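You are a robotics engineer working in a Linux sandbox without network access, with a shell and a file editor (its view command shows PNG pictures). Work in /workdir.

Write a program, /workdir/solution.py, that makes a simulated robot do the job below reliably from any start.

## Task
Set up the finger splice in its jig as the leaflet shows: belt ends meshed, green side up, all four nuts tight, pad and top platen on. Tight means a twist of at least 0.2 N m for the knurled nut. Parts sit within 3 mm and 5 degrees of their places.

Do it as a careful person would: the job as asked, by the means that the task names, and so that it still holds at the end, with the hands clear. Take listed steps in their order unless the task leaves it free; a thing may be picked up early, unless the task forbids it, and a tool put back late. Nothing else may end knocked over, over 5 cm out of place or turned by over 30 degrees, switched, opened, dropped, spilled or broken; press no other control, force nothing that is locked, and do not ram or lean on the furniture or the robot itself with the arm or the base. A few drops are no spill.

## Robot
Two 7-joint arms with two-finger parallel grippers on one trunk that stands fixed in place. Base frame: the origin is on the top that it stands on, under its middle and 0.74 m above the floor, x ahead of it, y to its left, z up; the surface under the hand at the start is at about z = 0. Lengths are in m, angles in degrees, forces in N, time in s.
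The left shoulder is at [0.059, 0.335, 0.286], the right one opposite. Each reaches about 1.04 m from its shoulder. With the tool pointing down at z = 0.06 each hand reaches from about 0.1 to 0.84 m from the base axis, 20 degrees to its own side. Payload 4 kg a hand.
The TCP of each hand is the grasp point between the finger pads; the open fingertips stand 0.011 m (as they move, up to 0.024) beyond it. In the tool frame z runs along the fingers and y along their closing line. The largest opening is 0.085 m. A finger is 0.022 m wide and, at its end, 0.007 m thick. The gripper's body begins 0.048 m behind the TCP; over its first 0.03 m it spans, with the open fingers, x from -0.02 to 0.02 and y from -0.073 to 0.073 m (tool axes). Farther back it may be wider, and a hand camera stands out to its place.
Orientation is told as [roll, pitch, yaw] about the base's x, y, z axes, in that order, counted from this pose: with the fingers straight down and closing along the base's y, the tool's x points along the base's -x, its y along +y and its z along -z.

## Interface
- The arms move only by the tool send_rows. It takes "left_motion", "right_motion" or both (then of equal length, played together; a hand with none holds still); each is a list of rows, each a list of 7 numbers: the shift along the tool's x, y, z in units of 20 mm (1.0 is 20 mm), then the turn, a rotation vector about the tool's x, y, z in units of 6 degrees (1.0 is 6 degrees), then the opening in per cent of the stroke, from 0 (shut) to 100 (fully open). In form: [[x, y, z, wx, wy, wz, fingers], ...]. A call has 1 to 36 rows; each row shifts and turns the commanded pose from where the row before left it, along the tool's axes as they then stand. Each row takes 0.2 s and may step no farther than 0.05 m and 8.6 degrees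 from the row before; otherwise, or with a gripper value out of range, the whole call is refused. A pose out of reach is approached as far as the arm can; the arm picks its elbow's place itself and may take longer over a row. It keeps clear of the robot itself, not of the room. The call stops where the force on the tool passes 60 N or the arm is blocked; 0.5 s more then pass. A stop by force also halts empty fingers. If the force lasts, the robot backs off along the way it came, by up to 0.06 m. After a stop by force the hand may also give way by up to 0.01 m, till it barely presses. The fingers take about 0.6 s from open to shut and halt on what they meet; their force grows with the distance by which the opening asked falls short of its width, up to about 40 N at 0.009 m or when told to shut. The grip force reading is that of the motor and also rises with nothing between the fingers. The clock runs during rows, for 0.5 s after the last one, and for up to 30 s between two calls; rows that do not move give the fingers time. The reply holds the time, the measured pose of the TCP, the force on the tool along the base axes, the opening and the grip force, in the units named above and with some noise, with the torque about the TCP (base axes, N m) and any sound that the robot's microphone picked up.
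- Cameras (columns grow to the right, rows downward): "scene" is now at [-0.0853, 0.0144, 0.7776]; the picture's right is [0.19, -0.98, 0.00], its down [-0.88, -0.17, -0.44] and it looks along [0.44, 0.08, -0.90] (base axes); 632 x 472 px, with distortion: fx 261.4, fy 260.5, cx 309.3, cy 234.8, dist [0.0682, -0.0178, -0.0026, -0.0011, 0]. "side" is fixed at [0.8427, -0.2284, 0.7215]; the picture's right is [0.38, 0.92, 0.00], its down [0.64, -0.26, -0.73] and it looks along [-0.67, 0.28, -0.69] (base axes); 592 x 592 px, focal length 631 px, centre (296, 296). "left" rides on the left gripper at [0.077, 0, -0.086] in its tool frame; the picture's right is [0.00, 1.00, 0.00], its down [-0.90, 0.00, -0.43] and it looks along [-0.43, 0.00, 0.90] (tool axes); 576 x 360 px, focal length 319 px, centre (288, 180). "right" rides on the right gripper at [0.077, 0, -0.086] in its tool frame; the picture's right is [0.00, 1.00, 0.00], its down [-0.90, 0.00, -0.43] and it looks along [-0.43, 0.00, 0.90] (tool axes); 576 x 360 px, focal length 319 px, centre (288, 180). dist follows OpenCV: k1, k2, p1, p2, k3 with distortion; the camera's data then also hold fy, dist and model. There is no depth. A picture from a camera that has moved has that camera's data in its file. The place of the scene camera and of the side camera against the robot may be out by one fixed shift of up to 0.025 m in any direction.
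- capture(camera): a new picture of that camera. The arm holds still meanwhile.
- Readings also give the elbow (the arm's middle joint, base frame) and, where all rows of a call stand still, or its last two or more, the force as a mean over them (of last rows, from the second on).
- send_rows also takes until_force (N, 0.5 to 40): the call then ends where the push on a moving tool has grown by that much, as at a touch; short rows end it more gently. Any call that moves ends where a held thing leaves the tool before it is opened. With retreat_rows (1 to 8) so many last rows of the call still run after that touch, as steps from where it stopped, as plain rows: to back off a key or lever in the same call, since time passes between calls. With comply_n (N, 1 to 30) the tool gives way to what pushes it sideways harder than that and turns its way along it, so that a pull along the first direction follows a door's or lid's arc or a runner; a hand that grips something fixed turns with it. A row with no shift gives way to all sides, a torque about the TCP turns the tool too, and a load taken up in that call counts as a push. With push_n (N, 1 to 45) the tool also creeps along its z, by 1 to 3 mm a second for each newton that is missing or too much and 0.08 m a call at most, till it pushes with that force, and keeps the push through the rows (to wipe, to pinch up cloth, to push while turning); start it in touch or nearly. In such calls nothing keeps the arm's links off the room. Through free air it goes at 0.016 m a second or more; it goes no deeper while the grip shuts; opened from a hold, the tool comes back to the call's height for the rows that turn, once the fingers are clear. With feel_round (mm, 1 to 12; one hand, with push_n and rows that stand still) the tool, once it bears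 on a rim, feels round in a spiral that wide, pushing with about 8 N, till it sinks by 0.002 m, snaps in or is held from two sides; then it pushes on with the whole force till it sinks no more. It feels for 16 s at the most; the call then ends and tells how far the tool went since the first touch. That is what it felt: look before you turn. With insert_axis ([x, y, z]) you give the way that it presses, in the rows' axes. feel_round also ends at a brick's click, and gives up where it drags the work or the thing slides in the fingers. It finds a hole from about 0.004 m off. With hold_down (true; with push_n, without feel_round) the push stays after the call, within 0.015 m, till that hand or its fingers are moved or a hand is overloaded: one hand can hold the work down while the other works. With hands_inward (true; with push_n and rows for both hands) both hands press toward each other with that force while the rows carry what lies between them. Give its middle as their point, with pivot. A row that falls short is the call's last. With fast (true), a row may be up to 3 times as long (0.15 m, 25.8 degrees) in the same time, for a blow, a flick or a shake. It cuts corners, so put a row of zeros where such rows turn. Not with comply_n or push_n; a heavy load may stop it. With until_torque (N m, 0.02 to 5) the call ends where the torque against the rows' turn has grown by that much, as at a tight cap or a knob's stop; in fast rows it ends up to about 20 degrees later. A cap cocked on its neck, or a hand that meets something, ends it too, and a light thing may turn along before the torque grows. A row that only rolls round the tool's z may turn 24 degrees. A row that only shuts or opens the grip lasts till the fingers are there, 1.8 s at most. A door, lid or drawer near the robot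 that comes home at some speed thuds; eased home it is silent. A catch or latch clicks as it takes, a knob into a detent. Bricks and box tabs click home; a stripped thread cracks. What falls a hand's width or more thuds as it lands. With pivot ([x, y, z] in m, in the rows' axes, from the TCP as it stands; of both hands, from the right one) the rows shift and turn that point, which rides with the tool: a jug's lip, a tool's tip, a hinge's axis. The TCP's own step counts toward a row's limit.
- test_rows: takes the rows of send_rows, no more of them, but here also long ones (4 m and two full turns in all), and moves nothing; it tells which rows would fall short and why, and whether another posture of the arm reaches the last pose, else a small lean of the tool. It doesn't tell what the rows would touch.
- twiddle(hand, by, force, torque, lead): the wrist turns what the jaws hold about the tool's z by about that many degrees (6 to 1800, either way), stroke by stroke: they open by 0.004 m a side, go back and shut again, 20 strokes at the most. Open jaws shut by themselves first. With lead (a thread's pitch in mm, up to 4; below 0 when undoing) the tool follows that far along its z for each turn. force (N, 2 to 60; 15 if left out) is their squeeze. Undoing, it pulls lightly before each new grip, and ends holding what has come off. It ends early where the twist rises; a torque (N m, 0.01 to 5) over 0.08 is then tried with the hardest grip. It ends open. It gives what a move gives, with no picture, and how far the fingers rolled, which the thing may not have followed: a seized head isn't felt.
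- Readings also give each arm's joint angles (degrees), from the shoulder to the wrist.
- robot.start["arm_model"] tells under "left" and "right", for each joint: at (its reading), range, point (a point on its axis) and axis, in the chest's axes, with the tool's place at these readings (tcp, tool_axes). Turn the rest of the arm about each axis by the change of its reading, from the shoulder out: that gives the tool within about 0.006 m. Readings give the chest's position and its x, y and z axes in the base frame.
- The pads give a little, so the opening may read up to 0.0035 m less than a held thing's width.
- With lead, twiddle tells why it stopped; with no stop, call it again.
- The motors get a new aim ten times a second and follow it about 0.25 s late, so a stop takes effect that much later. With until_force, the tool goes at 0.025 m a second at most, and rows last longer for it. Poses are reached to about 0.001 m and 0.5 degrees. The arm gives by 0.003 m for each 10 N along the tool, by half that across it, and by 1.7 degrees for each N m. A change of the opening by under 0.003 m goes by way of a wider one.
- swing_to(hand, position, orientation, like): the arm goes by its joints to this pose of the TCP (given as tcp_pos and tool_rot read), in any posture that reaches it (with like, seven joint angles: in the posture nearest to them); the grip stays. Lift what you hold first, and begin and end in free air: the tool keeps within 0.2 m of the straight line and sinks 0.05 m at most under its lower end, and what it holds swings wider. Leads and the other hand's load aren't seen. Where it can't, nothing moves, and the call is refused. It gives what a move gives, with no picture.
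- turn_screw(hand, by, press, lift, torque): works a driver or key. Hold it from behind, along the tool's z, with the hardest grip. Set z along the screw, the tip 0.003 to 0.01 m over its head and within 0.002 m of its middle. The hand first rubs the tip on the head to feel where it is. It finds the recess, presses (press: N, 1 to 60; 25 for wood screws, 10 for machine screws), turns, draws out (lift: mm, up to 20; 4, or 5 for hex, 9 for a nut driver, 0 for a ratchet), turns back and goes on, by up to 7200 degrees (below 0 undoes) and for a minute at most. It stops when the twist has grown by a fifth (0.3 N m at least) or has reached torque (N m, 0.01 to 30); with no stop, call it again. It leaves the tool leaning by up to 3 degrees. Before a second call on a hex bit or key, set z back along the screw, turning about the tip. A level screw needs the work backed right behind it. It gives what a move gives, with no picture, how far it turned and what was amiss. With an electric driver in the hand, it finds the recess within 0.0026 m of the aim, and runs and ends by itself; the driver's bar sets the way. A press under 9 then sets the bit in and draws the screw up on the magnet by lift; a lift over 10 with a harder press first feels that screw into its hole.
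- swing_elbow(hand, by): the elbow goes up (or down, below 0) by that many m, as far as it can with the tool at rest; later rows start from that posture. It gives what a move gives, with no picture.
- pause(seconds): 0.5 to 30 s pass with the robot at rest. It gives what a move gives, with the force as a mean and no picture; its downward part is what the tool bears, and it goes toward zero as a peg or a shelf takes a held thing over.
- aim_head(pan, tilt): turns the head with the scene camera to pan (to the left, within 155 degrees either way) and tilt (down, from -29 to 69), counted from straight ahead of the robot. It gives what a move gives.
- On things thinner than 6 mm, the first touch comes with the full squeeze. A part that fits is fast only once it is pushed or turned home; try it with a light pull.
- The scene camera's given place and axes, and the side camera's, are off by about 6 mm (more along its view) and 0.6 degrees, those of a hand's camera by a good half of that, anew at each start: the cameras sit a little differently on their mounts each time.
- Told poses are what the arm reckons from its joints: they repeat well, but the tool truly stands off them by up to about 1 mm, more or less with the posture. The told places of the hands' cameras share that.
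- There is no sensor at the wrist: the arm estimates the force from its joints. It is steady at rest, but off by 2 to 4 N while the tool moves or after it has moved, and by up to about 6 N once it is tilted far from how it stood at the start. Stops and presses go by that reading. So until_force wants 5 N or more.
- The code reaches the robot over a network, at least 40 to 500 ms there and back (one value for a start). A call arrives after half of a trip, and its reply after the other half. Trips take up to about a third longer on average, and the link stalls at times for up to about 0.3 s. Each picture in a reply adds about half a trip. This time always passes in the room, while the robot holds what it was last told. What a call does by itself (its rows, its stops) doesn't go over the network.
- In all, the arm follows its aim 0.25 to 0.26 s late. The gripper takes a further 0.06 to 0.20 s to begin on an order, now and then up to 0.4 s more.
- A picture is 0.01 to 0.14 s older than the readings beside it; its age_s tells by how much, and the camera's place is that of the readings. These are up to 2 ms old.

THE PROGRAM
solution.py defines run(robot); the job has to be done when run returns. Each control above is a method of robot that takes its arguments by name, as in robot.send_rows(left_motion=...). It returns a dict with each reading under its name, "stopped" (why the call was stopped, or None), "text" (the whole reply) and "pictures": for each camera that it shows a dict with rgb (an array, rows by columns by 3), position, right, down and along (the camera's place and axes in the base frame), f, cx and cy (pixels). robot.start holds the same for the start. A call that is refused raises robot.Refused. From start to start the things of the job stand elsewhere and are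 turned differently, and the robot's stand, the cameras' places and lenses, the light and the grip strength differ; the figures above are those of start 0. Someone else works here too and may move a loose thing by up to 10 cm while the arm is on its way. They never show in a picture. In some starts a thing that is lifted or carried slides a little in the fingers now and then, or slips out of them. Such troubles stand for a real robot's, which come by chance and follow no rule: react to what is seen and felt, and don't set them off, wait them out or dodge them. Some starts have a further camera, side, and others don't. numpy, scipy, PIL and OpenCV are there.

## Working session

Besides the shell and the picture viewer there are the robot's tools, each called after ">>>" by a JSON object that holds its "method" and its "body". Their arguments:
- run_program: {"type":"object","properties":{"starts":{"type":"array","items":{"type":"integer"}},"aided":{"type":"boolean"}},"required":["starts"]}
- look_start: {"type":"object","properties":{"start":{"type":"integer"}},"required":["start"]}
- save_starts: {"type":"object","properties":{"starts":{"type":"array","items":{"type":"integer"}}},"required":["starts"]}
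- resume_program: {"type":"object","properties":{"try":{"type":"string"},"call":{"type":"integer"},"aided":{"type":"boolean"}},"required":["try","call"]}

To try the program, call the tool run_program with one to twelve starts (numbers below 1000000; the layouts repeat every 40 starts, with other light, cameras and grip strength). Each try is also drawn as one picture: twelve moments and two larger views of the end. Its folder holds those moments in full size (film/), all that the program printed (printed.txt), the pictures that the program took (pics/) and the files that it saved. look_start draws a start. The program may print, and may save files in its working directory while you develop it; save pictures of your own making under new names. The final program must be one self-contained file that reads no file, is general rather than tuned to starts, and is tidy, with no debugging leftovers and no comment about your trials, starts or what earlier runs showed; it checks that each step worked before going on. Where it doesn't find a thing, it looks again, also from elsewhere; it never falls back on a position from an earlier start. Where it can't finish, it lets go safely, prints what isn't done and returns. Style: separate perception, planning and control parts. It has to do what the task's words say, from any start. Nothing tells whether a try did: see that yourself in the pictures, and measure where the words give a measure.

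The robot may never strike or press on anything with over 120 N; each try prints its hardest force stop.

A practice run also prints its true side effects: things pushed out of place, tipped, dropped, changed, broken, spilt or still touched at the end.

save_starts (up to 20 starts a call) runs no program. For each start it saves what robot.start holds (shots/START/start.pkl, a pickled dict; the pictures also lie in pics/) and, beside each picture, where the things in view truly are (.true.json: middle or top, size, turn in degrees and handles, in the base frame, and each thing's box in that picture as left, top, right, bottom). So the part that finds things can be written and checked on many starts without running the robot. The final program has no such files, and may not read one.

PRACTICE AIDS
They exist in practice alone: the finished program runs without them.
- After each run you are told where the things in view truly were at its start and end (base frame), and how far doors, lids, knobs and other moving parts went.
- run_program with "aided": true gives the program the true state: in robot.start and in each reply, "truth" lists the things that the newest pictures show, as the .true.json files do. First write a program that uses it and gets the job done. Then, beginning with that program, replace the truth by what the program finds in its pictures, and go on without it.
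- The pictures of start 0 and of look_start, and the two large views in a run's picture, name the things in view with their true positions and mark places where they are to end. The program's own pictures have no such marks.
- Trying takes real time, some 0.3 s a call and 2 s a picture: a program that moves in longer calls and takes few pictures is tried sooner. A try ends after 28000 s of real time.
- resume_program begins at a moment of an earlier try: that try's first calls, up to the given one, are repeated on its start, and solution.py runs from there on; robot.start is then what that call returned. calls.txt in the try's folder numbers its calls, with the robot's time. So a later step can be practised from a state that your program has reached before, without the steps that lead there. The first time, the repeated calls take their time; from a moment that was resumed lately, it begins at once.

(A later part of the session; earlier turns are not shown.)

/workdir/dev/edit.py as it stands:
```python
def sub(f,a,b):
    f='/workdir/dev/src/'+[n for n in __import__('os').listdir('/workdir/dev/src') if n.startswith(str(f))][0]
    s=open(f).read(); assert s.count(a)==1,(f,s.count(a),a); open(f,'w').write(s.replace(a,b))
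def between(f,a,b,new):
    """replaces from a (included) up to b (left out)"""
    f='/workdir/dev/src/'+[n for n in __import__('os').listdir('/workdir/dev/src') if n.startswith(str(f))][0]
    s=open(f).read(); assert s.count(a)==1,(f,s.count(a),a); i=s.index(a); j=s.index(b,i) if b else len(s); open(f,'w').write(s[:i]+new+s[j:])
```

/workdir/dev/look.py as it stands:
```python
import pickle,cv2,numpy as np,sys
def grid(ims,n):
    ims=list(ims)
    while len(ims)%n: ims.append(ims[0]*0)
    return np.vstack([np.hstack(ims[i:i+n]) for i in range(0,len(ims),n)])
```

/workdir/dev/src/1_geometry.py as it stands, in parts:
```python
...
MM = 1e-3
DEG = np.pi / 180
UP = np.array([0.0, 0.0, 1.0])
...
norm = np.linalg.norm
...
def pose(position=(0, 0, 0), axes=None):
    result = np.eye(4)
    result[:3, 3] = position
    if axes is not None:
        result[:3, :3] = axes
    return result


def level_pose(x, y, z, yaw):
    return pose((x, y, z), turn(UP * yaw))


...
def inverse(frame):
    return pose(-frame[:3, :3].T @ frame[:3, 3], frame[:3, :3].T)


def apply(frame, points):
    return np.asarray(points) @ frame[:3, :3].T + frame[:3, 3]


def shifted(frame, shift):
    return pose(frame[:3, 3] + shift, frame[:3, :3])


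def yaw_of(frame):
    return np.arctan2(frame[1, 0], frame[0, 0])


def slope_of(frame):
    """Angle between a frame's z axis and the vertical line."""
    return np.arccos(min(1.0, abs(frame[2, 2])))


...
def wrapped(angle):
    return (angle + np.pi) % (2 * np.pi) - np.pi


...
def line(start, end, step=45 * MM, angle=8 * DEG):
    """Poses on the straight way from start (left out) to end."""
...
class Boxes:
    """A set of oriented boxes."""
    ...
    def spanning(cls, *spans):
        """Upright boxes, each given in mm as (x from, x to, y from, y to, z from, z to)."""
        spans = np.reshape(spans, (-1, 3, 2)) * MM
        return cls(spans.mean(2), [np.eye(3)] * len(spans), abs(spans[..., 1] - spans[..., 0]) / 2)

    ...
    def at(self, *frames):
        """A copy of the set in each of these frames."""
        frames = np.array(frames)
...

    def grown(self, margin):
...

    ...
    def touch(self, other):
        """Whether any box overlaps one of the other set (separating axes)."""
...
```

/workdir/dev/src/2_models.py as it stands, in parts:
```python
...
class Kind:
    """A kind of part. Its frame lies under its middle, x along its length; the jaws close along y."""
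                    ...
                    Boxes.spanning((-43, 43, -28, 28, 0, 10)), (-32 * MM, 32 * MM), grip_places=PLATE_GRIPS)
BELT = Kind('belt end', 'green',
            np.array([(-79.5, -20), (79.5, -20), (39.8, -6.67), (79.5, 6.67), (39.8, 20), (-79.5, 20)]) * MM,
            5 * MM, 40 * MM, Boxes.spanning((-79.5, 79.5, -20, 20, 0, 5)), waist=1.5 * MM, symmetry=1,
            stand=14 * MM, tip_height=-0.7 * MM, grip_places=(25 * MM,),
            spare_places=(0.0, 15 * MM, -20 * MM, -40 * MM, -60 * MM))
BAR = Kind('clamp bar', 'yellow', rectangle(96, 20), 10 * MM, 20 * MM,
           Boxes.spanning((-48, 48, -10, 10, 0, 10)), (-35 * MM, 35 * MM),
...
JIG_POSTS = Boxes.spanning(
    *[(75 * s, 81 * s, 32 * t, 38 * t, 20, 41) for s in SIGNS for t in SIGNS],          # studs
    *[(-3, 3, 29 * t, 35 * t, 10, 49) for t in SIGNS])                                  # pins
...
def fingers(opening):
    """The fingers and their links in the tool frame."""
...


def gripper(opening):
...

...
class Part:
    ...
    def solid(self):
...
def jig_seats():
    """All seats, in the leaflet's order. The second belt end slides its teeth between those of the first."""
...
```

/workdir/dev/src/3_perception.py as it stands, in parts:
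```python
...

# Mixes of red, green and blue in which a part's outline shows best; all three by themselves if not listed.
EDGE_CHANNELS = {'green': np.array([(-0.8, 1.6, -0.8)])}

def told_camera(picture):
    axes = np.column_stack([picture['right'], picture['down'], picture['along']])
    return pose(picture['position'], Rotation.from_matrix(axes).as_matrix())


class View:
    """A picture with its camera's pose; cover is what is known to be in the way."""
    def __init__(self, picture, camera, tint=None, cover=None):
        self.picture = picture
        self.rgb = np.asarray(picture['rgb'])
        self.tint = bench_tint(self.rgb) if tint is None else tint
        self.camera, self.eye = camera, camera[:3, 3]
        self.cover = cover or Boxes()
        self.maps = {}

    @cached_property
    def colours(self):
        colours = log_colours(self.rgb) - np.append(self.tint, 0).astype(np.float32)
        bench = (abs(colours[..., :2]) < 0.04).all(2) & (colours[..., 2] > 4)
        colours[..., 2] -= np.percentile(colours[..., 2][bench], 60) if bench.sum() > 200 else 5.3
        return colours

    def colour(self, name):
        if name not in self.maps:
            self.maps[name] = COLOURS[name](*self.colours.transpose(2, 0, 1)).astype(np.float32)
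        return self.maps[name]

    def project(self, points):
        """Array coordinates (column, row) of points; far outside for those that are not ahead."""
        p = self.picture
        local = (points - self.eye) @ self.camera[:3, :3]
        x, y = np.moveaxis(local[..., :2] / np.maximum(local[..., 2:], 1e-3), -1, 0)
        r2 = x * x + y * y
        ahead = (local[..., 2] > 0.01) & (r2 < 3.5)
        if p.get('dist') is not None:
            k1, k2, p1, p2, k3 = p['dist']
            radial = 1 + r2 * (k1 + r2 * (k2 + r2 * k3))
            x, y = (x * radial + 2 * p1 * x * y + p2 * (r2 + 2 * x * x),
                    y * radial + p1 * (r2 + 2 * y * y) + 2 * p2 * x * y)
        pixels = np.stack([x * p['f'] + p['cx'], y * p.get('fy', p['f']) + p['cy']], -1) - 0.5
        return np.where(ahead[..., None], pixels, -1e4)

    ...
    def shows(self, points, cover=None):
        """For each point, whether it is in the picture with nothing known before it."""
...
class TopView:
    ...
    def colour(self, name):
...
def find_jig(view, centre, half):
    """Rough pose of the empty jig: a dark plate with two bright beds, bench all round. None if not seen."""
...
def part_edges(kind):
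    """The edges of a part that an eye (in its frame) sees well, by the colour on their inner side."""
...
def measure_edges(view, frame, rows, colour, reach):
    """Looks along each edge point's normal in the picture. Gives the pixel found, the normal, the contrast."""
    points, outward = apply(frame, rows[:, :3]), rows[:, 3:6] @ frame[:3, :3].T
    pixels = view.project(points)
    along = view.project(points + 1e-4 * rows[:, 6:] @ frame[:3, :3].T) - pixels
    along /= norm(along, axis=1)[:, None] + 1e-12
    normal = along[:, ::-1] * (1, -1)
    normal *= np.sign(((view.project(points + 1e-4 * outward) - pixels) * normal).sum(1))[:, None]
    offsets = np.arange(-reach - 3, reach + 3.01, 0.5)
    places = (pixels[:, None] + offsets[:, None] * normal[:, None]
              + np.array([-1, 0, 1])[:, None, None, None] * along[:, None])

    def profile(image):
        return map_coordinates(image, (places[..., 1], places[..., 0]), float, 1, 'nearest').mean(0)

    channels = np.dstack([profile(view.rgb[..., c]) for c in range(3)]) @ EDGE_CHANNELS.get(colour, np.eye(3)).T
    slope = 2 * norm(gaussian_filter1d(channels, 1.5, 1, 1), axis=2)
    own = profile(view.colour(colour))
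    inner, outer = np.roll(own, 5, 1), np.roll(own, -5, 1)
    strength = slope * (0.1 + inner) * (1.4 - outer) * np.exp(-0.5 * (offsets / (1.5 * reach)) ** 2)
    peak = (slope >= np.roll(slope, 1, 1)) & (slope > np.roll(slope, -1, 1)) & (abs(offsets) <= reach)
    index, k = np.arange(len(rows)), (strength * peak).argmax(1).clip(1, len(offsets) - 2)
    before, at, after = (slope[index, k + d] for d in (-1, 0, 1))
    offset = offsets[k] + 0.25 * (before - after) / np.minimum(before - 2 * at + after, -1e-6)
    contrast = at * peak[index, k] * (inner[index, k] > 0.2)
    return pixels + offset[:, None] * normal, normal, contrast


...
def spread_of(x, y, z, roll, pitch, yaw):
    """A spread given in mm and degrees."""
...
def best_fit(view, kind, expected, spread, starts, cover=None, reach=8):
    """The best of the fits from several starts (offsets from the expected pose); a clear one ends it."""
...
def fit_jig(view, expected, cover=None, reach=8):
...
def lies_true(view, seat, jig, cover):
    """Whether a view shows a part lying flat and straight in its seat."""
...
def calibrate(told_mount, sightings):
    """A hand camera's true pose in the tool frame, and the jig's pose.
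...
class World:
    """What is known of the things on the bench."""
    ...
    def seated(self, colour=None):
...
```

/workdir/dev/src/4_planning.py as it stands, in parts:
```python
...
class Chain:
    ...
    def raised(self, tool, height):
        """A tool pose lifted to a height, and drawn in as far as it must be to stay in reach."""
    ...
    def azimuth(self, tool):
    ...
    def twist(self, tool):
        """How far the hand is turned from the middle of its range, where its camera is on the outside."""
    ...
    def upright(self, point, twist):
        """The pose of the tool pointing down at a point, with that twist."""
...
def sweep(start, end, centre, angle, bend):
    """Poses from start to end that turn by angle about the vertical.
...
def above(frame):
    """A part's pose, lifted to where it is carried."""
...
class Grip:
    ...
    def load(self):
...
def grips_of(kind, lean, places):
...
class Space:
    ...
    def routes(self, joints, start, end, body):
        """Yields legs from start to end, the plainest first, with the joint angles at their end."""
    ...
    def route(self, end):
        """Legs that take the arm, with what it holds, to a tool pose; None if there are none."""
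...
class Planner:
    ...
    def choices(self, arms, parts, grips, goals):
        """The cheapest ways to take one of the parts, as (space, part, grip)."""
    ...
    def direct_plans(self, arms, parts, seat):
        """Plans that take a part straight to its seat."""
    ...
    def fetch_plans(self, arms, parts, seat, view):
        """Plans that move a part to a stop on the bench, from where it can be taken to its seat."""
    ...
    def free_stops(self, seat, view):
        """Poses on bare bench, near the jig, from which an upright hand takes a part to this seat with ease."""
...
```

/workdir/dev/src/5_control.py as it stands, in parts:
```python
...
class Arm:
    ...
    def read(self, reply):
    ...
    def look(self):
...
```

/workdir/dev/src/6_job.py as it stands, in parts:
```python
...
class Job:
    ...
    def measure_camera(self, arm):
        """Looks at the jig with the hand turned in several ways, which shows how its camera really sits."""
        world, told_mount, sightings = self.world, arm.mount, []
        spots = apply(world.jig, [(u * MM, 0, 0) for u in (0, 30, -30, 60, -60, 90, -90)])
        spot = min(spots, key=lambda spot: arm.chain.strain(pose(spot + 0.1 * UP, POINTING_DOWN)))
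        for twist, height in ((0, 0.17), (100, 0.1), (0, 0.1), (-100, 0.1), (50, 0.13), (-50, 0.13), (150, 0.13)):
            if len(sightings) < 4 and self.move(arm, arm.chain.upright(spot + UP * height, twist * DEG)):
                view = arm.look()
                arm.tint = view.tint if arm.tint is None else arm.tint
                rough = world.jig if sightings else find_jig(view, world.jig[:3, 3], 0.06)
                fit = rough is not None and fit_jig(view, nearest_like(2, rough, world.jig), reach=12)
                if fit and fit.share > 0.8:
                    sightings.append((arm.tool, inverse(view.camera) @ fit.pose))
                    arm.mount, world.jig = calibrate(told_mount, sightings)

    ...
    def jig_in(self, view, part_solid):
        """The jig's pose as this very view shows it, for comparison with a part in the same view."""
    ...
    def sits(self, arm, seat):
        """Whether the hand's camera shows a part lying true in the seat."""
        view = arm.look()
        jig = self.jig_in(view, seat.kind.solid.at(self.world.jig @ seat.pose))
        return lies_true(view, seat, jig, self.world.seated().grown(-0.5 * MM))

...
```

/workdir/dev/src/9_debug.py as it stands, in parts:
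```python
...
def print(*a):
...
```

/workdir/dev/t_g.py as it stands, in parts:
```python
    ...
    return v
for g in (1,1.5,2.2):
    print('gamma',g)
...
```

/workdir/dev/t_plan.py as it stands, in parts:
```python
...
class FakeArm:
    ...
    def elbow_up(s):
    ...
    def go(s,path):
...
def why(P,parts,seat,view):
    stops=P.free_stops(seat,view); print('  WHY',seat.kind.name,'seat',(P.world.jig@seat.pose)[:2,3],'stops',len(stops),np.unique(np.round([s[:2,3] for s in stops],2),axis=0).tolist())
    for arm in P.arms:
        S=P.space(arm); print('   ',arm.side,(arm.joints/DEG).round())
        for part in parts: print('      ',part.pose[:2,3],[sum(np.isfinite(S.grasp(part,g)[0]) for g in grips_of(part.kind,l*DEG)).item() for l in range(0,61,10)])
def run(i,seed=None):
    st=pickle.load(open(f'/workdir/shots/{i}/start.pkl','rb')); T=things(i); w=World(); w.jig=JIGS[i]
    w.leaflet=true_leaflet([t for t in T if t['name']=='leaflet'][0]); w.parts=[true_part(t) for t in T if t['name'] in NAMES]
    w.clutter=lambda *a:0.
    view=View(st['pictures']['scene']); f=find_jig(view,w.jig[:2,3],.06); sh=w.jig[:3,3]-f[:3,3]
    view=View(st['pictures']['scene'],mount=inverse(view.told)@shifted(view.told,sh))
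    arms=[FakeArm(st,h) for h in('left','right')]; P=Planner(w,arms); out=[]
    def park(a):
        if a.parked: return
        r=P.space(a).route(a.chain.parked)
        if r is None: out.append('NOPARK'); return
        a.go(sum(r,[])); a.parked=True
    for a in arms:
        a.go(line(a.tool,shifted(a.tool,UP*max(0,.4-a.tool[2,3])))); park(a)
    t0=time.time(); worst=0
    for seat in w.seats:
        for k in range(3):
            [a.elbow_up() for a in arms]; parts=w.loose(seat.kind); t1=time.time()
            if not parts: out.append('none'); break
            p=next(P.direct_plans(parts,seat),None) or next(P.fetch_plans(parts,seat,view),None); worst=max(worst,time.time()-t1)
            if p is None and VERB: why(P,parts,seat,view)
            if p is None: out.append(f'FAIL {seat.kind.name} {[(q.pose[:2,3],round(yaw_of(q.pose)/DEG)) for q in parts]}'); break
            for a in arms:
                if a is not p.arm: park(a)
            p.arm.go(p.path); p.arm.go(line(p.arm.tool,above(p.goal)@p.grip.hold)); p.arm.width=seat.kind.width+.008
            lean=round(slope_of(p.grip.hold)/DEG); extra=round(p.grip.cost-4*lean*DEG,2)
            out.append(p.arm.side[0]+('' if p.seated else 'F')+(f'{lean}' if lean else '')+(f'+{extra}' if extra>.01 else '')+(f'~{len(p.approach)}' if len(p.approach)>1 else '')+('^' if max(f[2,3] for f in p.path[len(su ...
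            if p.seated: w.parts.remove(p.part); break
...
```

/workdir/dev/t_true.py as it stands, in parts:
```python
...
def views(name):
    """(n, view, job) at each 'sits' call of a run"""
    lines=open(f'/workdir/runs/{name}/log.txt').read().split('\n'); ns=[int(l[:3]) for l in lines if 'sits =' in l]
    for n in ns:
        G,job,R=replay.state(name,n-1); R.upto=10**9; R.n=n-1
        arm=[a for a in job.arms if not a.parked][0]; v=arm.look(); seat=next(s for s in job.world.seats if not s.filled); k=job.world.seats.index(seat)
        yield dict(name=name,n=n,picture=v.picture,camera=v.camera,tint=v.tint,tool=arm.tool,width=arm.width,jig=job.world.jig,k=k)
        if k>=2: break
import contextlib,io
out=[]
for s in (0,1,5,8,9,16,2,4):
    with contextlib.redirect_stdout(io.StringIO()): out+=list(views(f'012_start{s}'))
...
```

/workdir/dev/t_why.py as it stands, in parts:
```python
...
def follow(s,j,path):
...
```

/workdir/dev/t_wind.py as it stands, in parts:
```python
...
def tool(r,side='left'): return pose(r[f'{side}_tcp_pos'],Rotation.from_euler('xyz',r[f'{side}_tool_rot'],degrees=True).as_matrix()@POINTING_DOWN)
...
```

```bash
cd /workdir/dev; cat > t_g2.py <<'E'
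from lib import *
S=pickle.load(open('sits.pkl','rb')); seats=jig_seats()
B=pickle.load(open('beltviews.pkl','rb'))
def mk(d):
    v=View(d['picture'],d['camera'],d['tint'],fingers(d['width']).grown(2*MM).at(d['tool'])); return v
data=[]
def add(tag,v,P,cover,truth):
    v.colour('green'); v.rgb=255*(v.rgb/255.)**2.2
    fit=best_fit(v,BELT,P,spread_of(6,6,.05,.05,.05,5),[pose()],cover,10)
    eye=apply(inverse(fit.pose),v.eye)
    rows=part_edges(BELT)(eye)['green']; rows=rows[v.shows(apply(fit.pose,rows[:,:3]),cover)]
    found,normal,contrast=measure_edges(v,fit.pose,rows,'green',3); ok=contrast>5
    data.append((tag,v,fit.pose,rows[ok],found[ok],normal[ok],truth))
for d in S:
    if d['k']==0 or (d['k']==2 and d['name']!='012_start0'): continue
    seat=seats[d['k']]; v=mk(d); w=World(); w.jig=d['jig']
    for s in w.seats[:d['k']]: s.filled=True
    place=w.jig@seat.pose
    jig=fit_jig(v,w.jig,(w.seated()+BELT.solid.at(place)).grown(2*MM),reach=5).pose
    add('jig',v,jig@seat.pose,w.seated().grown(-.5*MM)+JIG_POSTS.at(jig).grown(1.5*MM)+w.seated('green').grown(2*MM),None)
for d in B:
    if d['tag']!='held': add(d['tag'],mk(d),d['P'],None,d['P'])
def res(p,detail=False):
    side,tail,teeth,top,w_stand,w_jig=p[:6]; out=[]
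    for i,(tag,v,P,rows,found,normal,truth) in enumerate(data):
        T=P@level_pose(p[6+3*i]*MM,p[7+3*i]*MM,0,p[8+3*i]*DEG); X=rows[:,:3].copy()
        grow=np.where(rows[:,3]<-.9,tail,np.where(rows[:,3]>.2,teeth,side)); X+=rows[:,3:6]*grow[:,None]*MM
        X[:,2]=np.where(rows[:,2]>4*MM,top,w_jig if tag=='jig' else w_stand)*MM
        m=((found-v.project(apply(T,X)))*normal).sum(1); out.append(m)
        if truth is not None: out.append([(inverse(truth)@T)[0,3]/MM*1.0])
    return np.concatenate(out)
r=least_squares(res,np.r_[0,0,0,5,1.5,1.5,np.zeros(3*len(data))],loss='soft_l1',f_scale=.3)
print('side tail teeth top waist_stand waist_jig',r.x[:6],np.sqrt(np.mean(r.fun**2)))
C=np.linalg.inv(r.jac.T@r.jac); print(np.sqrt(np.diag(C))[:6]*.3)
for i,(tag,v,P,rows,found,normal,truth) in enumerate(data):
    if truth is not None: print(tag,'%.1f'%((inverse(truth)@P)[0,3]*1000+r.x[6+3*i]),end=' ')
E
python3 - < t_g2.py
```

```text
side tail teeth top waist_stand waist_jig [ 0.06  0.82 -0.2   5.86  2.13  5.85] 0.20636354664133322
[0.02 0.15 0.07 0.11 0.53 0.58]
hover 1.6 close -0.1 hover -0.1 close -0.2 hover 0.0 close 0.0 hover 0.0 close -0.0 hover 1.4 close -0.3 hover 0.8 close -1.0 hover 0.8 close -1.2 hover 0.3 close -1.4 
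```

```bash
cd /workdir/dev; python3 - <<'E'
from edit import *
between(3,"# Mixes of red, green and blue in which","def told_camera","")
sub(3,"""    def project(self, points):
        \"\"\"Array""","""    @cached_property
    def greenness(self):
        \"\"\"The excess of green light, in which a belt's outline shows apart from its shadow and its underside.\"\"\"
        return 255 * (self.rgb / 255) ** 2.2 @ (-0.8, 1.6, -0.8)

    def project(self, points):
        \"\"\"Array""")
sub(3,"""    channels = np.dstack([profile(view.rgb[..., c]) for c in range(3)]) @ EDGE_CHANNELS.get(colour, np.eye(3)).T
""","""    layers = [view.greenness] if colour == 'green' else view.rgb.transpose(2, 0, 1)
    channels = np.dstack([profile(layer) for layer in layers])
""")
between(2,"BELT = Kind(","BAR = Kind(","""BELT = Kind('belt end', 'green',
            np.array([(-80.1, -20.1), (79.4, -20.1), (39.6, -6.7), (79.3, 6.7), (39.5, 20.1), (-80.1, 20.1)]) * MM,
            5.6 * MM, 40 * MM, Boxes.spanning((-79.5, 79.5, -20, 20, 0, 5)), waist=3.8 * MM, symmetry=1,
            stand=14 * MM, tip_height=-0.7 * MM, grip_places=(25 * MM,),
            spare_places=(0.0, 15 * MM, -20 * MM, -40 * MM, -60 * MM))
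""")
E
sed -i 's/for g in (1,1.5,2.2):/for g in (1,):/' t_g.py; python3 - < t_g.py
```

```text
gamma 1
0/1: x2.3 z 0.1 -0.8 s0.99 | 0/2: x2.0 z 0.2 -0.4 s1.00 | 1/1: x-0.8 z -0.0 -0.2 s1.00 | 1/2: x3.5 z -2.0 7.3 s0.96 | 5/1: x1.8 z -0.1 -0.5 s0.97 | 5/2: x4.5 z -1.8 7.0 s1.00 | 8/1: x1.4 z -0.1 -0.5 s0.99 | 8/2: x4.3 z -1.9 6.8 s1.00 | 9/1: x1.9 z -0.0 -0.7 s0.97 | 9/2: x4.7 z -1.7 7.0 s0.96 | 16/1: x1.7 z 0.1 0.1 s0.97 | 16/2: x0.6 z -2.0 7.3 s1.00 | 2/1: x-0.8 z 0.1 -0.2 s1.00 | 4/1: x-0.8 z -0.2 0.1 s1.00
   hover 0.8/0.2 -0.5/0.2 -0.4/-0.3 -0.4/-0.1 0.6/0.2 0.1/0.1 0.0/-0.2 -0.4/-0.1
   close -1.2/0.0 -0.7/0.1 -0.5/-0.3 -0.5/-0.1 -1.3/0.0 -2.1/0.3 -2.2/-0.1 -2.4/-0.1
   held 0.4/0.7 0.7/0.5 1.0/-0.3 1.8/-0.7 0.3/1.2 0.8/0.8 -0.1/1.1 0.5/0.4
```

```bash
cd /workdir/dev; python3 - <<'E'
from edit import *
between(3,"def lies_true(","def calibrate(",'''def lies_true(view, seat, jig, cover):
    """Whether a view shows a part lying flat and straight in its seat."""
    place = jig @ seat.pose
    fit = best_fit(view, seat.kind, place, spread_of(2, 2, 3, 1, 3, 2), [pose()],
                   cover + JIG_POSTS.at(jig).grown(1.5 * MM), 5)
    offset = inverse(place) @ fit.pose
    heights = apply(offset, np.column_stack([seat.kind.outline, 0 * seat.kind.outline[:, 0]]))[:, 2]
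    return (fit.good and norm(offset[:2, 3]) < 2.7 * MM and abs(yaw_of(offset)) < 3 * DEG
            and abs(heights).max() < 3 * MM)


''')
E
sed -i 's/        if k>=2: break//; s/for s in (0,1,5,8,9,16,2,4):/for s in (0,1,5,8,9,16,2,4,7,22,3):/; s/sits.pkl/sits2.pkl/' t_true.py; time python3 - < t_true.py; cat > t_l.py <<'E'
from lib import *
import lib
for d in pickle.load(open('sits2.pkl','rb')):
    v=View(d['picture'],d['camera'],d['tint'],fingers(d['width']).grown(2*MM).at(d['tool']))
    w=World(); w.jig=d['jig']; seat=w.seats[d['k']]
    for s in w.seats[:d['k']]: s.filled=True
    jig=fit_jig(v,w.jig,(w.seated()+seat.kind.solid.at(w.jig@seat.pose)).grown(2*MM),reach=5).pose; place=jig@seat.pose
    cover=w.seated().grown(-.5*MM)+w.seated(seat.kind.colour).grown(2*MM)
    f=best_fit(v,seat.kind,place,spread_of(2,2,3,1,3,2),[pose()],cover+JIG_POSTS.at(jig).grown(1.5*MM),5); rel=inverse(place)@f.pose
    h=apply(rel,np.column_stack([seat.kind.outline,0*seat.kind.outline[:,0]]))[:,2]*1000
    print(d['name'],d['n'],seat.kind.name,(rel[:3,3]*1000).round(1),h.round(1),'%.2f'%f.share,f.count,lies_true(v,seat,jig,cover))
E
python3 - < t_l.py
```

```text
Still running in the background as job /tmp/bash_jobs.1000/b21a056d4f03 (pid 4728).
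```

```bash
ps aux | grep python | head; cat /tmp/bash_jobs.1000/b21a056d4f03/stdout /tmp/bash_jobs.1000/b21a056d4f03/stderr; grep -c "sits =" /workdir/runs/012_start*/log.txt
```

```text
agent     4754  0.0  0.0   4320  2632 ?        S    18:56   0:00 grep python
/workdir/runs/012_start0/log.txt:5
/workdir/runs/012_start1/log.txt:5
/workdir/runs/012_start16/log.txt:5
/workdir/runs/012_start2/log.txt:2
/workdir/runs/012_start22/log.txt:2
/workdir/runs/012_start3/log.txt:2
/workdir/runs/012_start33/log.txt:0
/workdir/runs/012_start4/log.txt:2
/workdir/runs/012_start5/log.txt:5
/workdir/runs/012_start7/log.txt:2
/workdir/runs/012_start8/log.txt:5
/workdir/runs/012_start9/log.txt:5
```

```bash
cd /workdir/dev; python3 - <<'E'
s=open('t_plan.py').read()
s=s.replace("""    view=View(st['pictures']['scene']); f=find_jig(view,w.jig[:2,3],.06); sh=w.jig[:3,3]-f[:3,3]
    view=View(st['pictures']['scene'],mount=inverse(view.told)@shifted(view.told,sh))
""","""    pic_=st['pictures']['scene']; view=View(pic_,told_camera(pic_)); f=find_jig(view,w.jig[:2,3],.06); sh=w.jig[:3,3]-f[:3,3]
    view=View(pic_,shifted(view.camera,sh))
""")
s=s.replace("next(P.direct_plans(parts,seat),None) or next(P.fetch_plans(parts,seat,view),None)","next(P.direct_plans(arms,parts,seat),None) or next(P.fetch_plans(arms,parts,seat,view),None)")
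s=s.replace("for g in grips_of(part.kind,l*DEG))","for g in grips_of(part.kind,l*DEG,part.kind.grip_places+part.kind.spare_places))")
s=s.replace("a.go(line(a.tool,shifted(a.tool,UP*max(0,.4-a.tool[2,3]))))","a.go(line(a.tool,a.chain.raised(a.tool,.37)))")
open('t_plan.py','w').write(s)
E
time python3 t_plan.py 0 1 2 3 4 5 6 7 8 9 10 11 12 13 14 15 16 17 18 20; cat /tmp/bash_jobs.1000/b21a056d4f03/stdout /tmp/bash_jobs.1000/b21a056d4f03/stderr
```

```text
0 r+0.5 r r l l l l l l r r | 2s worst 0.4 [array([-61.,   7.,  -2.]), array([-27.,  61., -23.])]
1 l10 l l l r r r r l r r | 3s worst 0.5 [array([-61.,   7.,  -2.]), array([-42.,  34., -11.])]
2 l l r r10 l30^ l l l r r r | 2s worst 0.4 [array([-60.,   8.,  -3.]), array([-42.,  34., -11.])]
3 r r rF30+1.25~2 l r~2 r lF r l l l l l+0.5 | 8s worst 4.2 [array([-36.,  44., -15.]), array([105., 170.,   3.])]
4 r r r10 r r r r l~2 l l l | 4s worst 2.1 [array([-40.,  38., -13.]), array([-60.,   7.,  -2.])]
5 r^ r r r l l l^ r rF10 r r r20 | 3s worst 0.4 [array([-61.,   7.,  -2.]), array([-87., -33.,  12.])]
6 l+0.75~3 l r l~2 r+1.25~3 r r r l r r+0.5 | 3s worst 0.5 [array([-60.,   8.,  -3.]), array([-30.,  55., -20.])]
7 l l r r r r r r l l l | 2s worst 0.4 [array([-43.,  34., -11.]), array([-60.,   8.,  -3.])]
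8 r l l20^ l l l l l l l l | 2s worst 0.3 [array([-40.,  37., -13.]), array([-60.,   7.,  -2.])]
9 r r r r r r r l lF10 r r r | 3s worst 1.0 [array([-60.,   7.,  -2.]), array([-44.,  31., -10.])]
10 r l l20 l l10 l l l l l l | 2s worst 0.3 [array([-39.,  39., -13.]), array([-60.,   8.,  -3.])]
11 r r r r r r r l~2 rF10 r r l | 2s worst 0.6 [array([-42.,  34., -11.]), array([-39.,  40., -14.])]
12 r r r r l20 l l l r r r | 2s worst 0.3 [array([-61.,   7.,  -2.]), array([-43.,  32., -11.])]
13 l l r r r r r r l r l+0.25 | 3s worst 0.5 [array([-66.,  -1.,   0.]), array([-43.,  33., -11.])]
14 l~2 r20~2 l r~2 l lF r~2 r l~2 none l l | 12s worst 9.4 [array([-35.,  46., -16.]), array([-60.,   8.,  -3.])]
15 l+1.0~2 l r r l l l l r^ r~3^ r~3^ | 3s worst 0.3 [array([-60.,   7.,  -2.]), array([-28.,  59., -22.])]
16 r l l30^ l10+1.25 none l l l r~2 r r | 2s worst 0.4 [array([-60.,   8.,  -3.]), array([-26.,  64., -25.])]
17 l r r l~2 FAIL clamp bar [(array([0.13, 0.41]), 1)] l lF10^ l lF20 l lF30 l l l | 14s worst 9.4 [array([-52.,  20.,  -6.]), array([-60.,   8.,  -3.])]
18 r r r r r r r l lF20 l l l | 2s worst 0.9 [array([-41.,  36., -12.]), array([-60.,   7.,  -2.])]
20 r+0.25 r r r^ l l l rF~2 l lF10 l r+0.25 l10 | 5s worst 1.5 [array([ 72., 110.,  30.]), array([-41.,  36., -12.])]
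012_start0 54 lower platen [ 0.6 -0.2 -0.7] [-0.9 -0.4 -0.5 -0.9] 1.00 58 True
012_start0 82 belt end [ 2.3 -0.1 -0.4] [ 0.1 -0.8 -0.6 -0.8 -0.6  0.1] 0.99 138 True
012_start0 135 belt end [ 2.   0.3 -0.1] [ 0.2 -0.4 -0.3 -0.4 -0.2  0.2] 1.00 90 True
012_start0 165 clamp bar [-0.5 -0.5  0.2] [-0.2  0.5  0.5 -0.2] 1.00 76 True
012_start0 188 clamp bar [-0.4 -0.   0.1] [-0.3  0.5  0.5 -0.3] 1.00 76 True
012_start1 63 lower platen [ 1.3 -0.3 -0.1] [ 0.9 -1.  -1.   0.8] 0.99 87 True
012_start1 109 belt end [-0.8  0.3 -0.1] [-0.  -0.2 -0.2 -0.2 -0.2 -0. ] 1.00 84 True
012_start1 142 belt end [ 3.5 -0.1  2.7] [-2.   7.3  5.   7.3  5.  -1.9] 0.96 136 False
012_start1 166 clamp bar [-1.   0.   0.4] [0.3 0.5 0.5 0.4] 1.00 80 True
012_start1 188 clamp bar [-0.7 -0.2  1.5] [1.1 1.9 1.8 1. ] 1.00 76 True
012_start5 64 lower platen [-0.1 -0.2 -0.6] [-0.9 -0.3 -0.3 -1. ] 0.97 85 True
012_start5 87 belt end [ 1.8  0.2 -0.3] [-0.1 -0.6 -0.4 -0.5 -0.4 -0.1] 0.97 140 True
012_start5 118 belt end [4.5 0.2 2.6] [-1.8  7.   4.8  7.   4.8 -1.8] 1.00 132 False
012_start5 143 clamp bar [ 0.3 -0.8  0.3] [0.3 0.3 0.3 0.3] 1.00 76 True
012_start5 175 clamp bar [-0.4 -0.2  1.9] [2.1 1.8 1.8 2. ] 1.00 76 True
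012_start8 62 lower platen [ 1.7 -0.3 -0.9] [ 0.4 -2.  -2.2  0.3] 0.93 82 True
012_start8 87 belt end [ 1.4 -0.2 -0.3] [-0.1 -0.5 -0.4 -0.5 -0.4 -0.1] 0.99 142 True
012_start8 114 belt end [4.3 0.2 2.4] [-2.   6.7  4.6  6.7  4.6 -2. ] 1.00 132 False
012_start8 136 clamp bar [-0.3  0.3  0.4] [0.5 0.4 0.4 0.5] 1.00 76 True
012_start8 185 clamp bar [-0.8  0.8  1.8] [1.9 1.7 1.7 1.8] 1.00 76 True
012_start9 64 lower platen [-0.2 -0.3 -0.4] [-0.8 -0.1  0.  -0.7] 0.98 86 True
012_start9 86 belt end [ 1.9  0.  -0.4] [-0.1 -0.8 -0.6 -0.7 -0.5  0. ] 0.97 140 True
012_start9 120 belt end [4.7 0.1 2.7] [-1.8  7.   4.8  7.   4.8 -1.7] 0.96 138 False
012_start9 142 clamp bar [ 0.2 -0.3  0.6] [0.6 0.6 0.5 0.6] 1.00 76 True
012_start9 201 clamp bar [-0.8  0.7  1.7] [1.6 1.8 1.7 1.5] 1.00 76 True
012_start16 64 lower platen [ 1.5 -0.4 -0.5] [ 1.  -1.9 -2.1  0.8] 0.97 85 True
012_start16 93 belt end [1.7 0.2 0.1] [0.1 0.1 0.1 0.1 0.1 0.1] 0.97 140 True
012_start16 120 belt end [ 0.6 -0.5  2.7] [-2.   7.2  4.9  7.3  5.  -2. ] 1.00 139 False
012_start16 143 clamp bar [0.5 0.1 0.7] [0.1 1.2 1.2 0.1] 1.00 76 True
012_start16 172 clamp bar [ 0.  -0.1  2. ] [1.6 2.4 2.3 1.6] 1.00 76 True
012_start2 59 lower platen [0.1 0.3 0.1] [0.1 0.2 0.2 0.1] 0.95 84 True
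012_start2 84 belt end [-0.8  0.3 -0. ] [ 0.1 -0.2 -0.1 -0.2 -0.1  0.2] 1.00 81 True
012_start4 61 lower platen [ 0.1 -0.2 -0.5] [-0.7 -0.2 -0.2 -0.7] 0.97 85 True
012_start4 85 belt end [-0.8 -0.2 -0.1] [-0.2  0.1 -0.   0.1 -0.  -0.2] 1.00 85 True
012_start7 88 lower platen [ 0.8  0.3 -0.9] [-0.3 -1.5 -1.5 -0.3] 0.99 87 True
012_start7 117 belt end [-0.6  0.  -0.1] [ 0.1 -0.2 -0.2 -0.3 -0.2 -0.1] 1.00 81 True
012_start22 60 lower platen [-1.5  0.3 -0.9] [-2.4  0.6  0.5 -2.5] 1.00 88 True
012_start22 108 belt end [-0.6 -0.3  0.1] [-0.   0.2  0.1  0.2  0.1 -0.1] 1.00 86 True
012_start3 66 lower platen [-0.1 -0.4 -0.1] [ 0.3 -0.3 -0.6  0.1] 1.00 88 True
012_start3 111 belt end [0.5 2.2 1.5] [0.8 2.2 1.9 2.3 1.9 0.9] 1.00 90 False

real	9m53.417s
user	9m7.845s
sys	0m4.597s
real	1m36.184s
user	1m35.662s
sys	0m0.487s
```

```bash
cd /workdir/dev; python3 - <<'E'
from edit import *
between(3,"def lies_true(","def calibrate(",'''def lies_true(view, seat, jig, cover):
    """Whether a view shows a part lying flat and straight in its seat."""
    place, play = jig @ seat.pose, 0.7 if seat.kind.holes else 2
    fit = best_fit(view, seat.kind, place, spread_of(play, play, 3, 1, 3, 2), [pose()],
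                   cover + JIG_POSTS.at(jig).grown(1.5 * MM), 5)
    offset = inverse(place) @ fit.pose
    rise = (seat.kind.outline @ offset[2, :2]).max() + offset[2, 3]
    return fit.good and (abs(offset[:2, 3]) < (2.7 * MM, 1.6 * MM)).all() and rise < 3 * MM


''')
sub(6,"""        return lies_true(view, seat, jig, self.world.seated().grown(-0.5 * MM))""",
"""        return lies_true(view, seat, jig, world.seated().grown(-0.5 * MM) + world.seated(seat.kind.colour).grown(2 * MM))""")
sub(6,"""        view = arm.look()
        jig = self.jig_in(view, seat.kind.solid.at(self.world.jig @ seat.pose))
""","""        world, view = self.world, arm.look()
        jig = self.jig_in(view, seat.kind.solid.at(world.jig @ seat.pose))
""")
E
sed -i 's/spread_of(2,2,3,1,3,2)/spread_of(*[.7 if seat.kind.holes else 2]*2,3,1,3,2)/' t_l.py; python3 - < t_l.py | grep -v "belt.*True"; (python3 t_plan.py 21 22 23 24 25 26 27 28 29 30 &  python3 t_plan.py 31 32 33 34 35 36 37 38 39; wait) | cut -d'[' -f1-3; V=1 python3 t_plan.py 17
```

```text
012_start0 54 lower platen [ 0.5 -0.2 -0.7] [-0.7 -0.6 -0.7 -0.7] 1.00 58 True
012_start0 165 clamp bar [-0.4 -0.5 -0. ] [-0.6  0.4  0.5 -0.5] 1.00 76 True
012_start0 188 clamp bar [-0.3 -0.  -0. ] [-0.5  0.5  0.4 -0.6] 1.00 76 True
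012_start1 63 lower platen [ 1.2 -0.3  0. ] [ 1.  -0.9 -1.   0.9] 0.99 87 True
012_start1 142 belt end [ 3.5 -0.1  2.7] [-2.   7.3  5.   7.3  5.  -1.9] 0.96 136 False
012_start1 166 clamp bar [-0.7  0.  -0.4] [-1.1  0.3  0.4 -1.1] 1.00 76 True
012_start1 188 clamp bar [-0.6 -0.2  1. ] [0.2 1.8 1.7 0.2] 1.00 76 True
012_start5 64 lower platen [-0.1 -0.2 -0.6] [-1.  -0.3 -0.3 -1. ] 0.97 85 True
012_start5 118 belt end [4.5 0.2 2.6] [-1.8  7.   4.8  7.   4.8 -1.8] 1.00 132 False
012_start5 143 clamp bar [ 0.2 -0.8  0.4] [0.3 0.3 0.4 0.4] 1.00 76 True
012_start5 175 clamp bar [-0.3 -0.2  1.8] [1.8 1.8 1.8 1.8] 1.00 76 True
012_start8 62 lower platen [ 1.6 -0.3 -0.8] [ 0.9 -2.5 -2.4  0.9] 0.93 82 True
012_start8 114 belt end [4.3 0.2 2.4] [-2.   6.7  4.6  6.7  4.6 -2. ] 1.00 132 False
012_start8 136 clamp bar [-0.3  0.3  0.3] [0.4 0.4 0.3 0.3] 1.00 76 True
012_start8 185 clamp bar [-0.7  0.8  1.6] [1.6 1.7 1.6 1.4] 1.00 76 True
012_start9 64 lower platen [-0.2 -0.3 -0.4] [-0.8 -0.1  0.  -0.7] 0.98 86 True
012_start9 120 belt end [4.7 0.1 2.7] [-1.8  7.   4.8  7.   4.8 -1.7] 0.96 138 False
012_start9 142 clamp bar [ 0.1 -0.3  0.6] [0.7 0.6 0.6 0.7] 1.00 76 True
012_start9 201 clamp bar [-0.7  0.7  1.4] [1.2 1.8 1.6 1.1] 1.00 76 True
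012_start16 64 lower platen [ 1.4 -0.4 -0.3] [ 1.4 -2.  -2.   1.4] 0.97 85 True
012_start16 120 belt end [ 0.6 -0.5  2.7] [-2.   7.2  4.9  7.3  5.  -2. ] 1.00 139 False
012_start16 143 clamp bar [0.5 0.1 0.7] [-0.   1.5  1.5 -0.1] 1.00 76 True
012_start16 172 clamp bar [ 0.  -0.1  2. ] [1.6 2.4 2.3 1.6] 1.00 76 True
012_start2 59 lower platen [0.1 0.3 0.1] [0.1 0.2 0.2 0.1] 0.95 84 True
012_start4 61 lower platen [ 0.1 -0.2 -0.4] [-0.7 -0.2 -0.2 -0.7] 0.97 85 True
012_start7 88 lower platen [ 0.8  0.3 -0.9] [-0.2 -1.5 -1.5 -0.2] 0.99 87 True
012_start22 60 lower platen [-1.4  0.3 -0.8] [-2.4  0.9  0.8 -2.4] 1.00 88 True
012_start3 66 lower platen [-0.1 -0.4 -0.1] [ 0.3 -0.4 -0.6  0.1] 1.00 88 True
012_start3 111 belt end [0.5 2.2 1.5] [0.8 2.2 1.9 2.3 1.9 0.9] 1.00 90 False
21 l l r r l+0.5~2 l l l l l l | 2s worst 0.4 [array([-41.,  37., -12.]), array(
31 l~3 l r~3 r l l l r~3 rF30^ r r r | 3s worst 1.0 [array([-60.,   8.,  -2.]), array(
32 l~2 l l l l20 l l r rF20 r r r | 2s worst 0.6 [array([-60.,   8.,  -3.]), array(
22 l l r r r r r r rF40 r r r+0.25 | 3s worst 1.0 [array([-60.,   7.,  -2.]), array(
23 l~2 r r r r10 r r l~2 rF10 r r+0.25 r | 4s worst 0.9 [array([105., 170.,   3.]), array(
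24 l+0.5~2 l l l r r r l lF30 l r r | 2s worst 0.5 [array([-61.,   7.,  -2.]), array(
25 r r r r r r r r r r r | 2s worst 0.3 [array([-61.,   6.,  -2.]), array(
26 r r l l r r l l l l r | 2s worst 0.3 [array([-39.,  39., -13.]), array(
27 l l r r r r l l lF20 l l l | 3s worst 1.1 [array([-40.,  37., -13.]), array(
28 r+0.5 l l20^ l l40+0.75 l l l lF40 r r r | 2s worst 0.6 [array([-61.,   6.,  -2.]), array(
29 r r r r r r r r l l l | 2s worst 0.5 [array([-43.,  34., -11.]), array(
30 r r r r l l l l l^ r r20 | 2s worst 0.4 [array([-60.,   7.,  -2.]), array(
33 r~3 r30 rF40 r~2 r r r r rF10 r rF10 r r r | 34s worst 17.9 [array([106., 171.,   3.]), array(
34 r r r l l10 l l r r r r10+0.25 | 1s worst 0.3 [array([-60.,   8.,  -3.]), array(
35 l l r r l l l l r r r | 1s worst 0.2 [array([-60.,   7.,  -2.]), array(
36 l~2 l l20 l l r r l~2 lF20 l l l+1.0 | 3s worst 0.6 [array([-32.,  52., -19.]), array(
37 l l30 l30^ l l l l r~3 lF60 l l l | 3s worst 0.5 [array([-34.,  48., -17.]), array(
38 r r r r r r r l^ lF20 l l l | 3s worst 0.8 [array([-41.,  37., -12.]), array(
39 l l r r l30 l l l l l l20 | 2s worst 0.4 [array([-35.,  46., -16.]), array(
  WHY clamp bar seat [ 0.22 -0.1 ] stops 26 [[0.22, -0.23], [0.34, -0.26], [0.34, 0.34], [0.37, 0.07], [0.37, 0.22], [0.49, 0.19]]
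    left [ 59.  22.  -1. 128.   1.  31. 120.]
       [0.13 0.41] [0, 0, 0, 3, 5, 7, 7]
    right [-60.  19.   8.  79.  -3.  82.   3.]
       [0.13 0.41] [0, 0, 0, 0, 0, 0, 0]
17 l r r l~2 FAIL clamp bar [(array([0.13, 0.41]), 1)] l lF10^ l lF20 l lF30 l l l | 14s worst 7.9 [array([-52.,  20.,  -6.]), array([-60.,   8.,  -3.])]
```

```bash
cd /workdir/dev; cat t_why.py | head -30; python3 - <<'E'
import t_plan
from lib import *
def why(P,parts,seat,view):
    goals=P.free_stops(seat,view)
    print('leaflet',P.world.leaflet[:2,3],yaw_of(P.world.leaflet)/DEG,'jig',P.world.jig[:2,3],yaw_of(P.world.jig)/DEG)
    for space,part,grip in P.choices(P.arms,parts,fetching_grips,goals):
        arm,hover=space.arm,above(part.pose)@grip.hold
        dip=line(hover,part.pose@grip.hold)+line(part.pose@grip.hold,hover)
        body=gripper(max(grip.opening,arm.width)); out=[]
        for legs,joints in itertools.islice(space.routes(arm.joints,arm.tool,hover,body),2):
            lifted=arm.chain.follow(joints,dip)
            carry=lifted and space.carry(lifted[-1],hover,grip.placing,goals)
            out.append(((joints/DEG).round(),bool(lifted),bool(carry)))
        print(arm.side,round(slope_of(grip.hold)/DEG),(grip.hold[:3,3]*1000).round(),round(yaw_of(hover)/DEG),'twist',round(arm.chain.twist(hover)/DEG),'az',round(arm.chain.azimuth(hover)/DEG),out)
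    print(np.degrees(P.arms[0].chain.limits))
t_plan.why=why; t_plan.VERB=1
t_plan.run(17)
E
```

```text
import t_plan,lib,collections,sys
from lib import *
C=collections.Counter(); ON=[False]
of=Chain.follow
def follow(s,j,path):
    r=of(s,j,path)
    if r is None and ON[0]:
        for k in range(len(path)):
            t=of(s,j,path[k:k+1])
            if t is None: break
            j=t[-1]
        sp=np.minimum(j-s.limits[:,0],s.limits[:,1]-j); C[(STAGE[0],'limit J%d'%(sp.argmin()+1) if sp.min()<15*DEG else 'jump','left' if s.shoulder[1]>0 else 'right')]+=1
    return r
Chain.follow=follow
STAGE=['approach']
oc=Planner.carry
def carry(s,arm,j,start,grip,goals):
    STAGE[0]='carry'
    if ON[0]: C[('carry goals',arm.side,len(s.ranked_goals(arm,grip,start@inverse(grip.hold),goals)))]+=1
    r=oc(s,arm,j,start,grip,goals); STAGE[0]='approach'; return r
Planner.carry=carry
ot=Planner.clear_trail
def ct(s,arm,j,path,body):
    if ON[0]:
        b=body.at(*path)
        for n,o in (('trunk',TRUNK.grown(.008)),('leaflet',s.world.leaflet_solid.grown(.008)),('own',arm.chain.column.grown(.01)),('built',s.world.built),('other',s.tall_things(arm))):
            if b.touch(o): C[(STAGE[0],n,arm.side)]+=1; break
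        else:
            t=of(arm.chain,j,path)
            if t is not None and ot(s,arm,j,path,body) is None: C[(STAGE[0],'links',arm.side)]+=1
leaflet [ 0.43 -0.09] -5.0 jig [ 0.22 -0.02] 90.0
left 30 [16.  0. 29.] -179 twist 161 az 20 []
left 40 [ 9.  0. 28.] -179 twist 164 az 17 []
left 50 [11.  0. 26.] -179 twist 166 az 15 []
left 40 [29.  0. 28.] -179 twist 165 az 16 []
left 40 [19.  0. 28.] -179 twist 164 az 17 []
left 50 [21.  0. 26.] -179 twist 166 az 15 []
left 30 [26.  0. 29.] -179 twist 162 az 19 []
left 50 [ 1.  0. 26.] -179 twist 165 az 16 []
left 40 [43.  0. 28.] -179 twist 165 az 16 []
left 40 [-1.  0. 28.] -179 twist 163 az 18 []
left 30 [40.  0. 29.] -179 twist 163 az 18 []
left 60 [12.  0. 24.] -179 twist 167 az 14 []
left 50 [31.  0. 26.] -179 twist 166 az 15 []
left 60 [22.  0. 24.] -179 twist 167 az 14 []
left 60 [ 2.  0. 24.] -179 twist 166 az 15 []
left 50 [45.  0. 26.] -179 twist 167 az 14 []
left 60 [32.  0. 24.] -179 twist 167 az 14 []
left 50 [-9.  0. 26.] -179 twist 165 az 16 []
left 60 [46.  0. 24.] -179 twist 168 az 13 []
left 50 [-23.   0.  26.] -179 twist 164 az 17 []
left 60 [-8.  0. 24.] -179 twist 166 az 15 []
left 60 [-22.   0.  24.] -179 twist 165 az 16 []
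[[-175.  175.]
 [-126.  126.]
 [-175.  175.]
 [   2.  145.]
 [-175.  175.]
 [-117.  117.]
 [-175.  175.]]
17 l r r l~2 FAIL clamp bar [(array([0.13, 0.41]), 1)] l lF10^ l lF20 l lF30 l l l | 22s worst 9.8 [array([-52.,  20.,  -6.]), array([-60.,   8.,  -3.])]
```

View /workdir/shots/17/pics/000_scene.png

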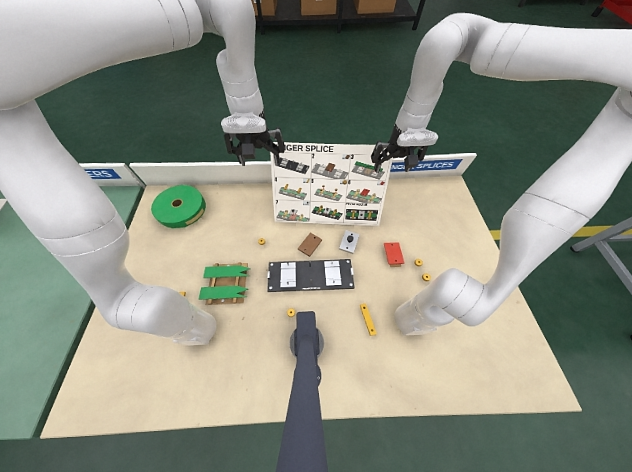

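```bash
cd /workdir/dev; python3 - <<'E'
import t_plan
from lib import *
def why(P,parts,seat,view):
    goals=P.free_stops(seat,view); arm=P.arms[0]
    for state in ('now','parked','look'):
        if state=='parked': arm.go(sum(P.space(arm).route(arm.chain.parked),[])); arm.elbow_up()
        if state=='look': arm.go(sum(P.space(arm).route(arm.chain.upright(np.array([.45,.45,.33]),170*DEG)),[])); arm.elbow_up()
        print(state,(arm.joints/DEG).round())
        for space,part,grip in P.choices(P.arms,parts,fetching_grips,goals)[:6]:
            hover=above(part.pose)@grip.hold; chain=arm.chain; body=gripper(max(grip.opening,arm.width)); o=[]
            for bend,other in itertools.product((1,0),(0,1)):
                angle=chain.twist(hover)-chain.twist(arm.tool)+wrapped(chain.azimuth(hover)-chain.azimuth(arm.tool)); angle-=other*np.copysign(2*np.pi,angle)
                path=sweep(arm.tool,hover,chain.shoulder,angle,bend); j=arm.joints
                for k in range(len(path)):
                    t=chain.follow(j,path[k:k+1])
                    if t is None: break
                    j=t[-1]
                o.append(f"{k+1}/{len(path)} {'HIT' if body.at(*path).touch(space.solid) else ''} {(j/DEG).round().astype(int).tolist()}")
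            print('  ',round(slope_of(grip.hold)/DEG),o[0],o[1],o[2])
        print('plan',next(P.fetch_plans(P.arms,parts,seat,view),None) is not None)
    raise SystemExit
t_plan.why=why; t_plan.VERB=1
t_plan.run(17)
E
```

```text
now [ 59.  22.  -1. 128.   1.  31. 120.]
   30 49/49  [33, 69, 100, 142, -39, 72, -80] 7/11  [13, 21, -3, 134, -5, 41, 167] 23/49  [58, 17, 36, 144, -45, 12, 36]
   40 49/49  [33, 79, 97, 137, -38, 79, -82] 7/12  [17, 24, -5, 131, -8, 44, 164] 49/49  [33, 80, 98, 137, -38, 80, -81]
   50 49/49  [34, 88, 94, 131, -36, 86, -85] 8/12  [12, 29, -5, 128, -8, 51, 169] 40/49  [-5, 32, -2, 136, -116, -45, 16]
   40 49/49  [34, 79, 96, 134, -38, 82, -86] 8/12  [12, 25, -4, 130, -6, 48, 169] 49/49  [34, 80, 97, 134, -38, 83, -84]
   40 49/49  [34, 79, 96, 135, -38, 80, -84] 7/12  [17, 24, -5, 130, -8, 45, 164] 49/49  [34, 80, 97, 135, -38, 81, -83]
   50 49/49  [34, 88, 93, 129, -36, 88, -86] 8/12  [12, 29, -5, 127, -8, 52, 168] 40/49  [-4, 32, -1, 135, -117, -45, 17]
plan False
parked [-61.  19.   7.  79.  -2.  82.   2.]
   30 16/16  [-6, 25, 18, 141, 6, 44, -162] 33/33 HIT [-52, 31, -42, 139, 31, 53, 161] 16/16  [-9, 24, 14, 141, 8, 44, -165]
   40 18/18  [-2, 33, 21, 136, 4, 50, -161] 33/33  [-48, 41, -42, 134, 32, 62, 155] 18/18  [-5, 33, 17, 136, 6, 51, -164]
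   50 20/20  [2, 43, 24, 130, 1, 58, -158] 34/34  [-45, 51, -42, 128, 32, 72, 152] 19/19  [-1, 42, 20, 130, 3, 58, -162]
   40 18/18  [0, 34, 22, 132, 2, 53, -160] 33/33  [-48, 42, -44, 131, 31, 65, 155] 17/17  [-4, 34, 18, 132, 4, 53, -163]
   40 18/18  [-1, 34, 22, 134, 3, 52, -160] 33/33  [-48, 42, -43, 133, 31, 64, 155] 17/17  [-4, 33, 17, 134, 5, 52, -164]
   50 20/20  [3, 43, 25, 128, 0, 60, -158] 34/34  [-45, 51, -43, 126, 31, 73, 152] 19/19  [-1, 42, 20, 128, 3, 60, -162]
plan True
look [  -8.   13.   12.   87.   -3.   80. -167.]
   30 10/10  [-10, 24, 13, 140, 8, 44, -165] 1/48  [-8, 13, 12, 87, -3, 80, -167] 10/10  [-10, 24, 13, 140, 8, 44, -165]
   40 10/10  [-9, 32, 12, 136, 8, 51, -167] 1/48  [-8, 13, 12, 87, -3, 80, -167] 10/10  [-9, 32, 12, 136, 8, 51, -167]
   50 10/10  [-7, 41, 12, 129, 8, 59, -168] 1/48  [-8, 13, 12, 87, -3, 80, -167] 10/10  [-7, 41, 12, 129, 8, 59, -168]
   40 10/10  [-8, 33, 12, 132, 7, 54, -167] 1/48  [-8, 13, 12, 87, -3, 80, -167] 10/10  [-8, 33, 12, 132, 7, 54, -167]
   40 10/10  [-8, 33, 12, 134, 8, 52, -167] 1/48  [-8, 13, 12, 87, -3, 80, -167] 10/10  [-8, 33, 12, 134, 8, 52, -167]
   50 10/10  [-7, 41, 11, 128, 7, 60, -168] 1/48  [-8, 13, 12, 87, -3, 80, -167] 10/10  [-7, 41, 11, 128, 7, 60, -168]
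plan True
```

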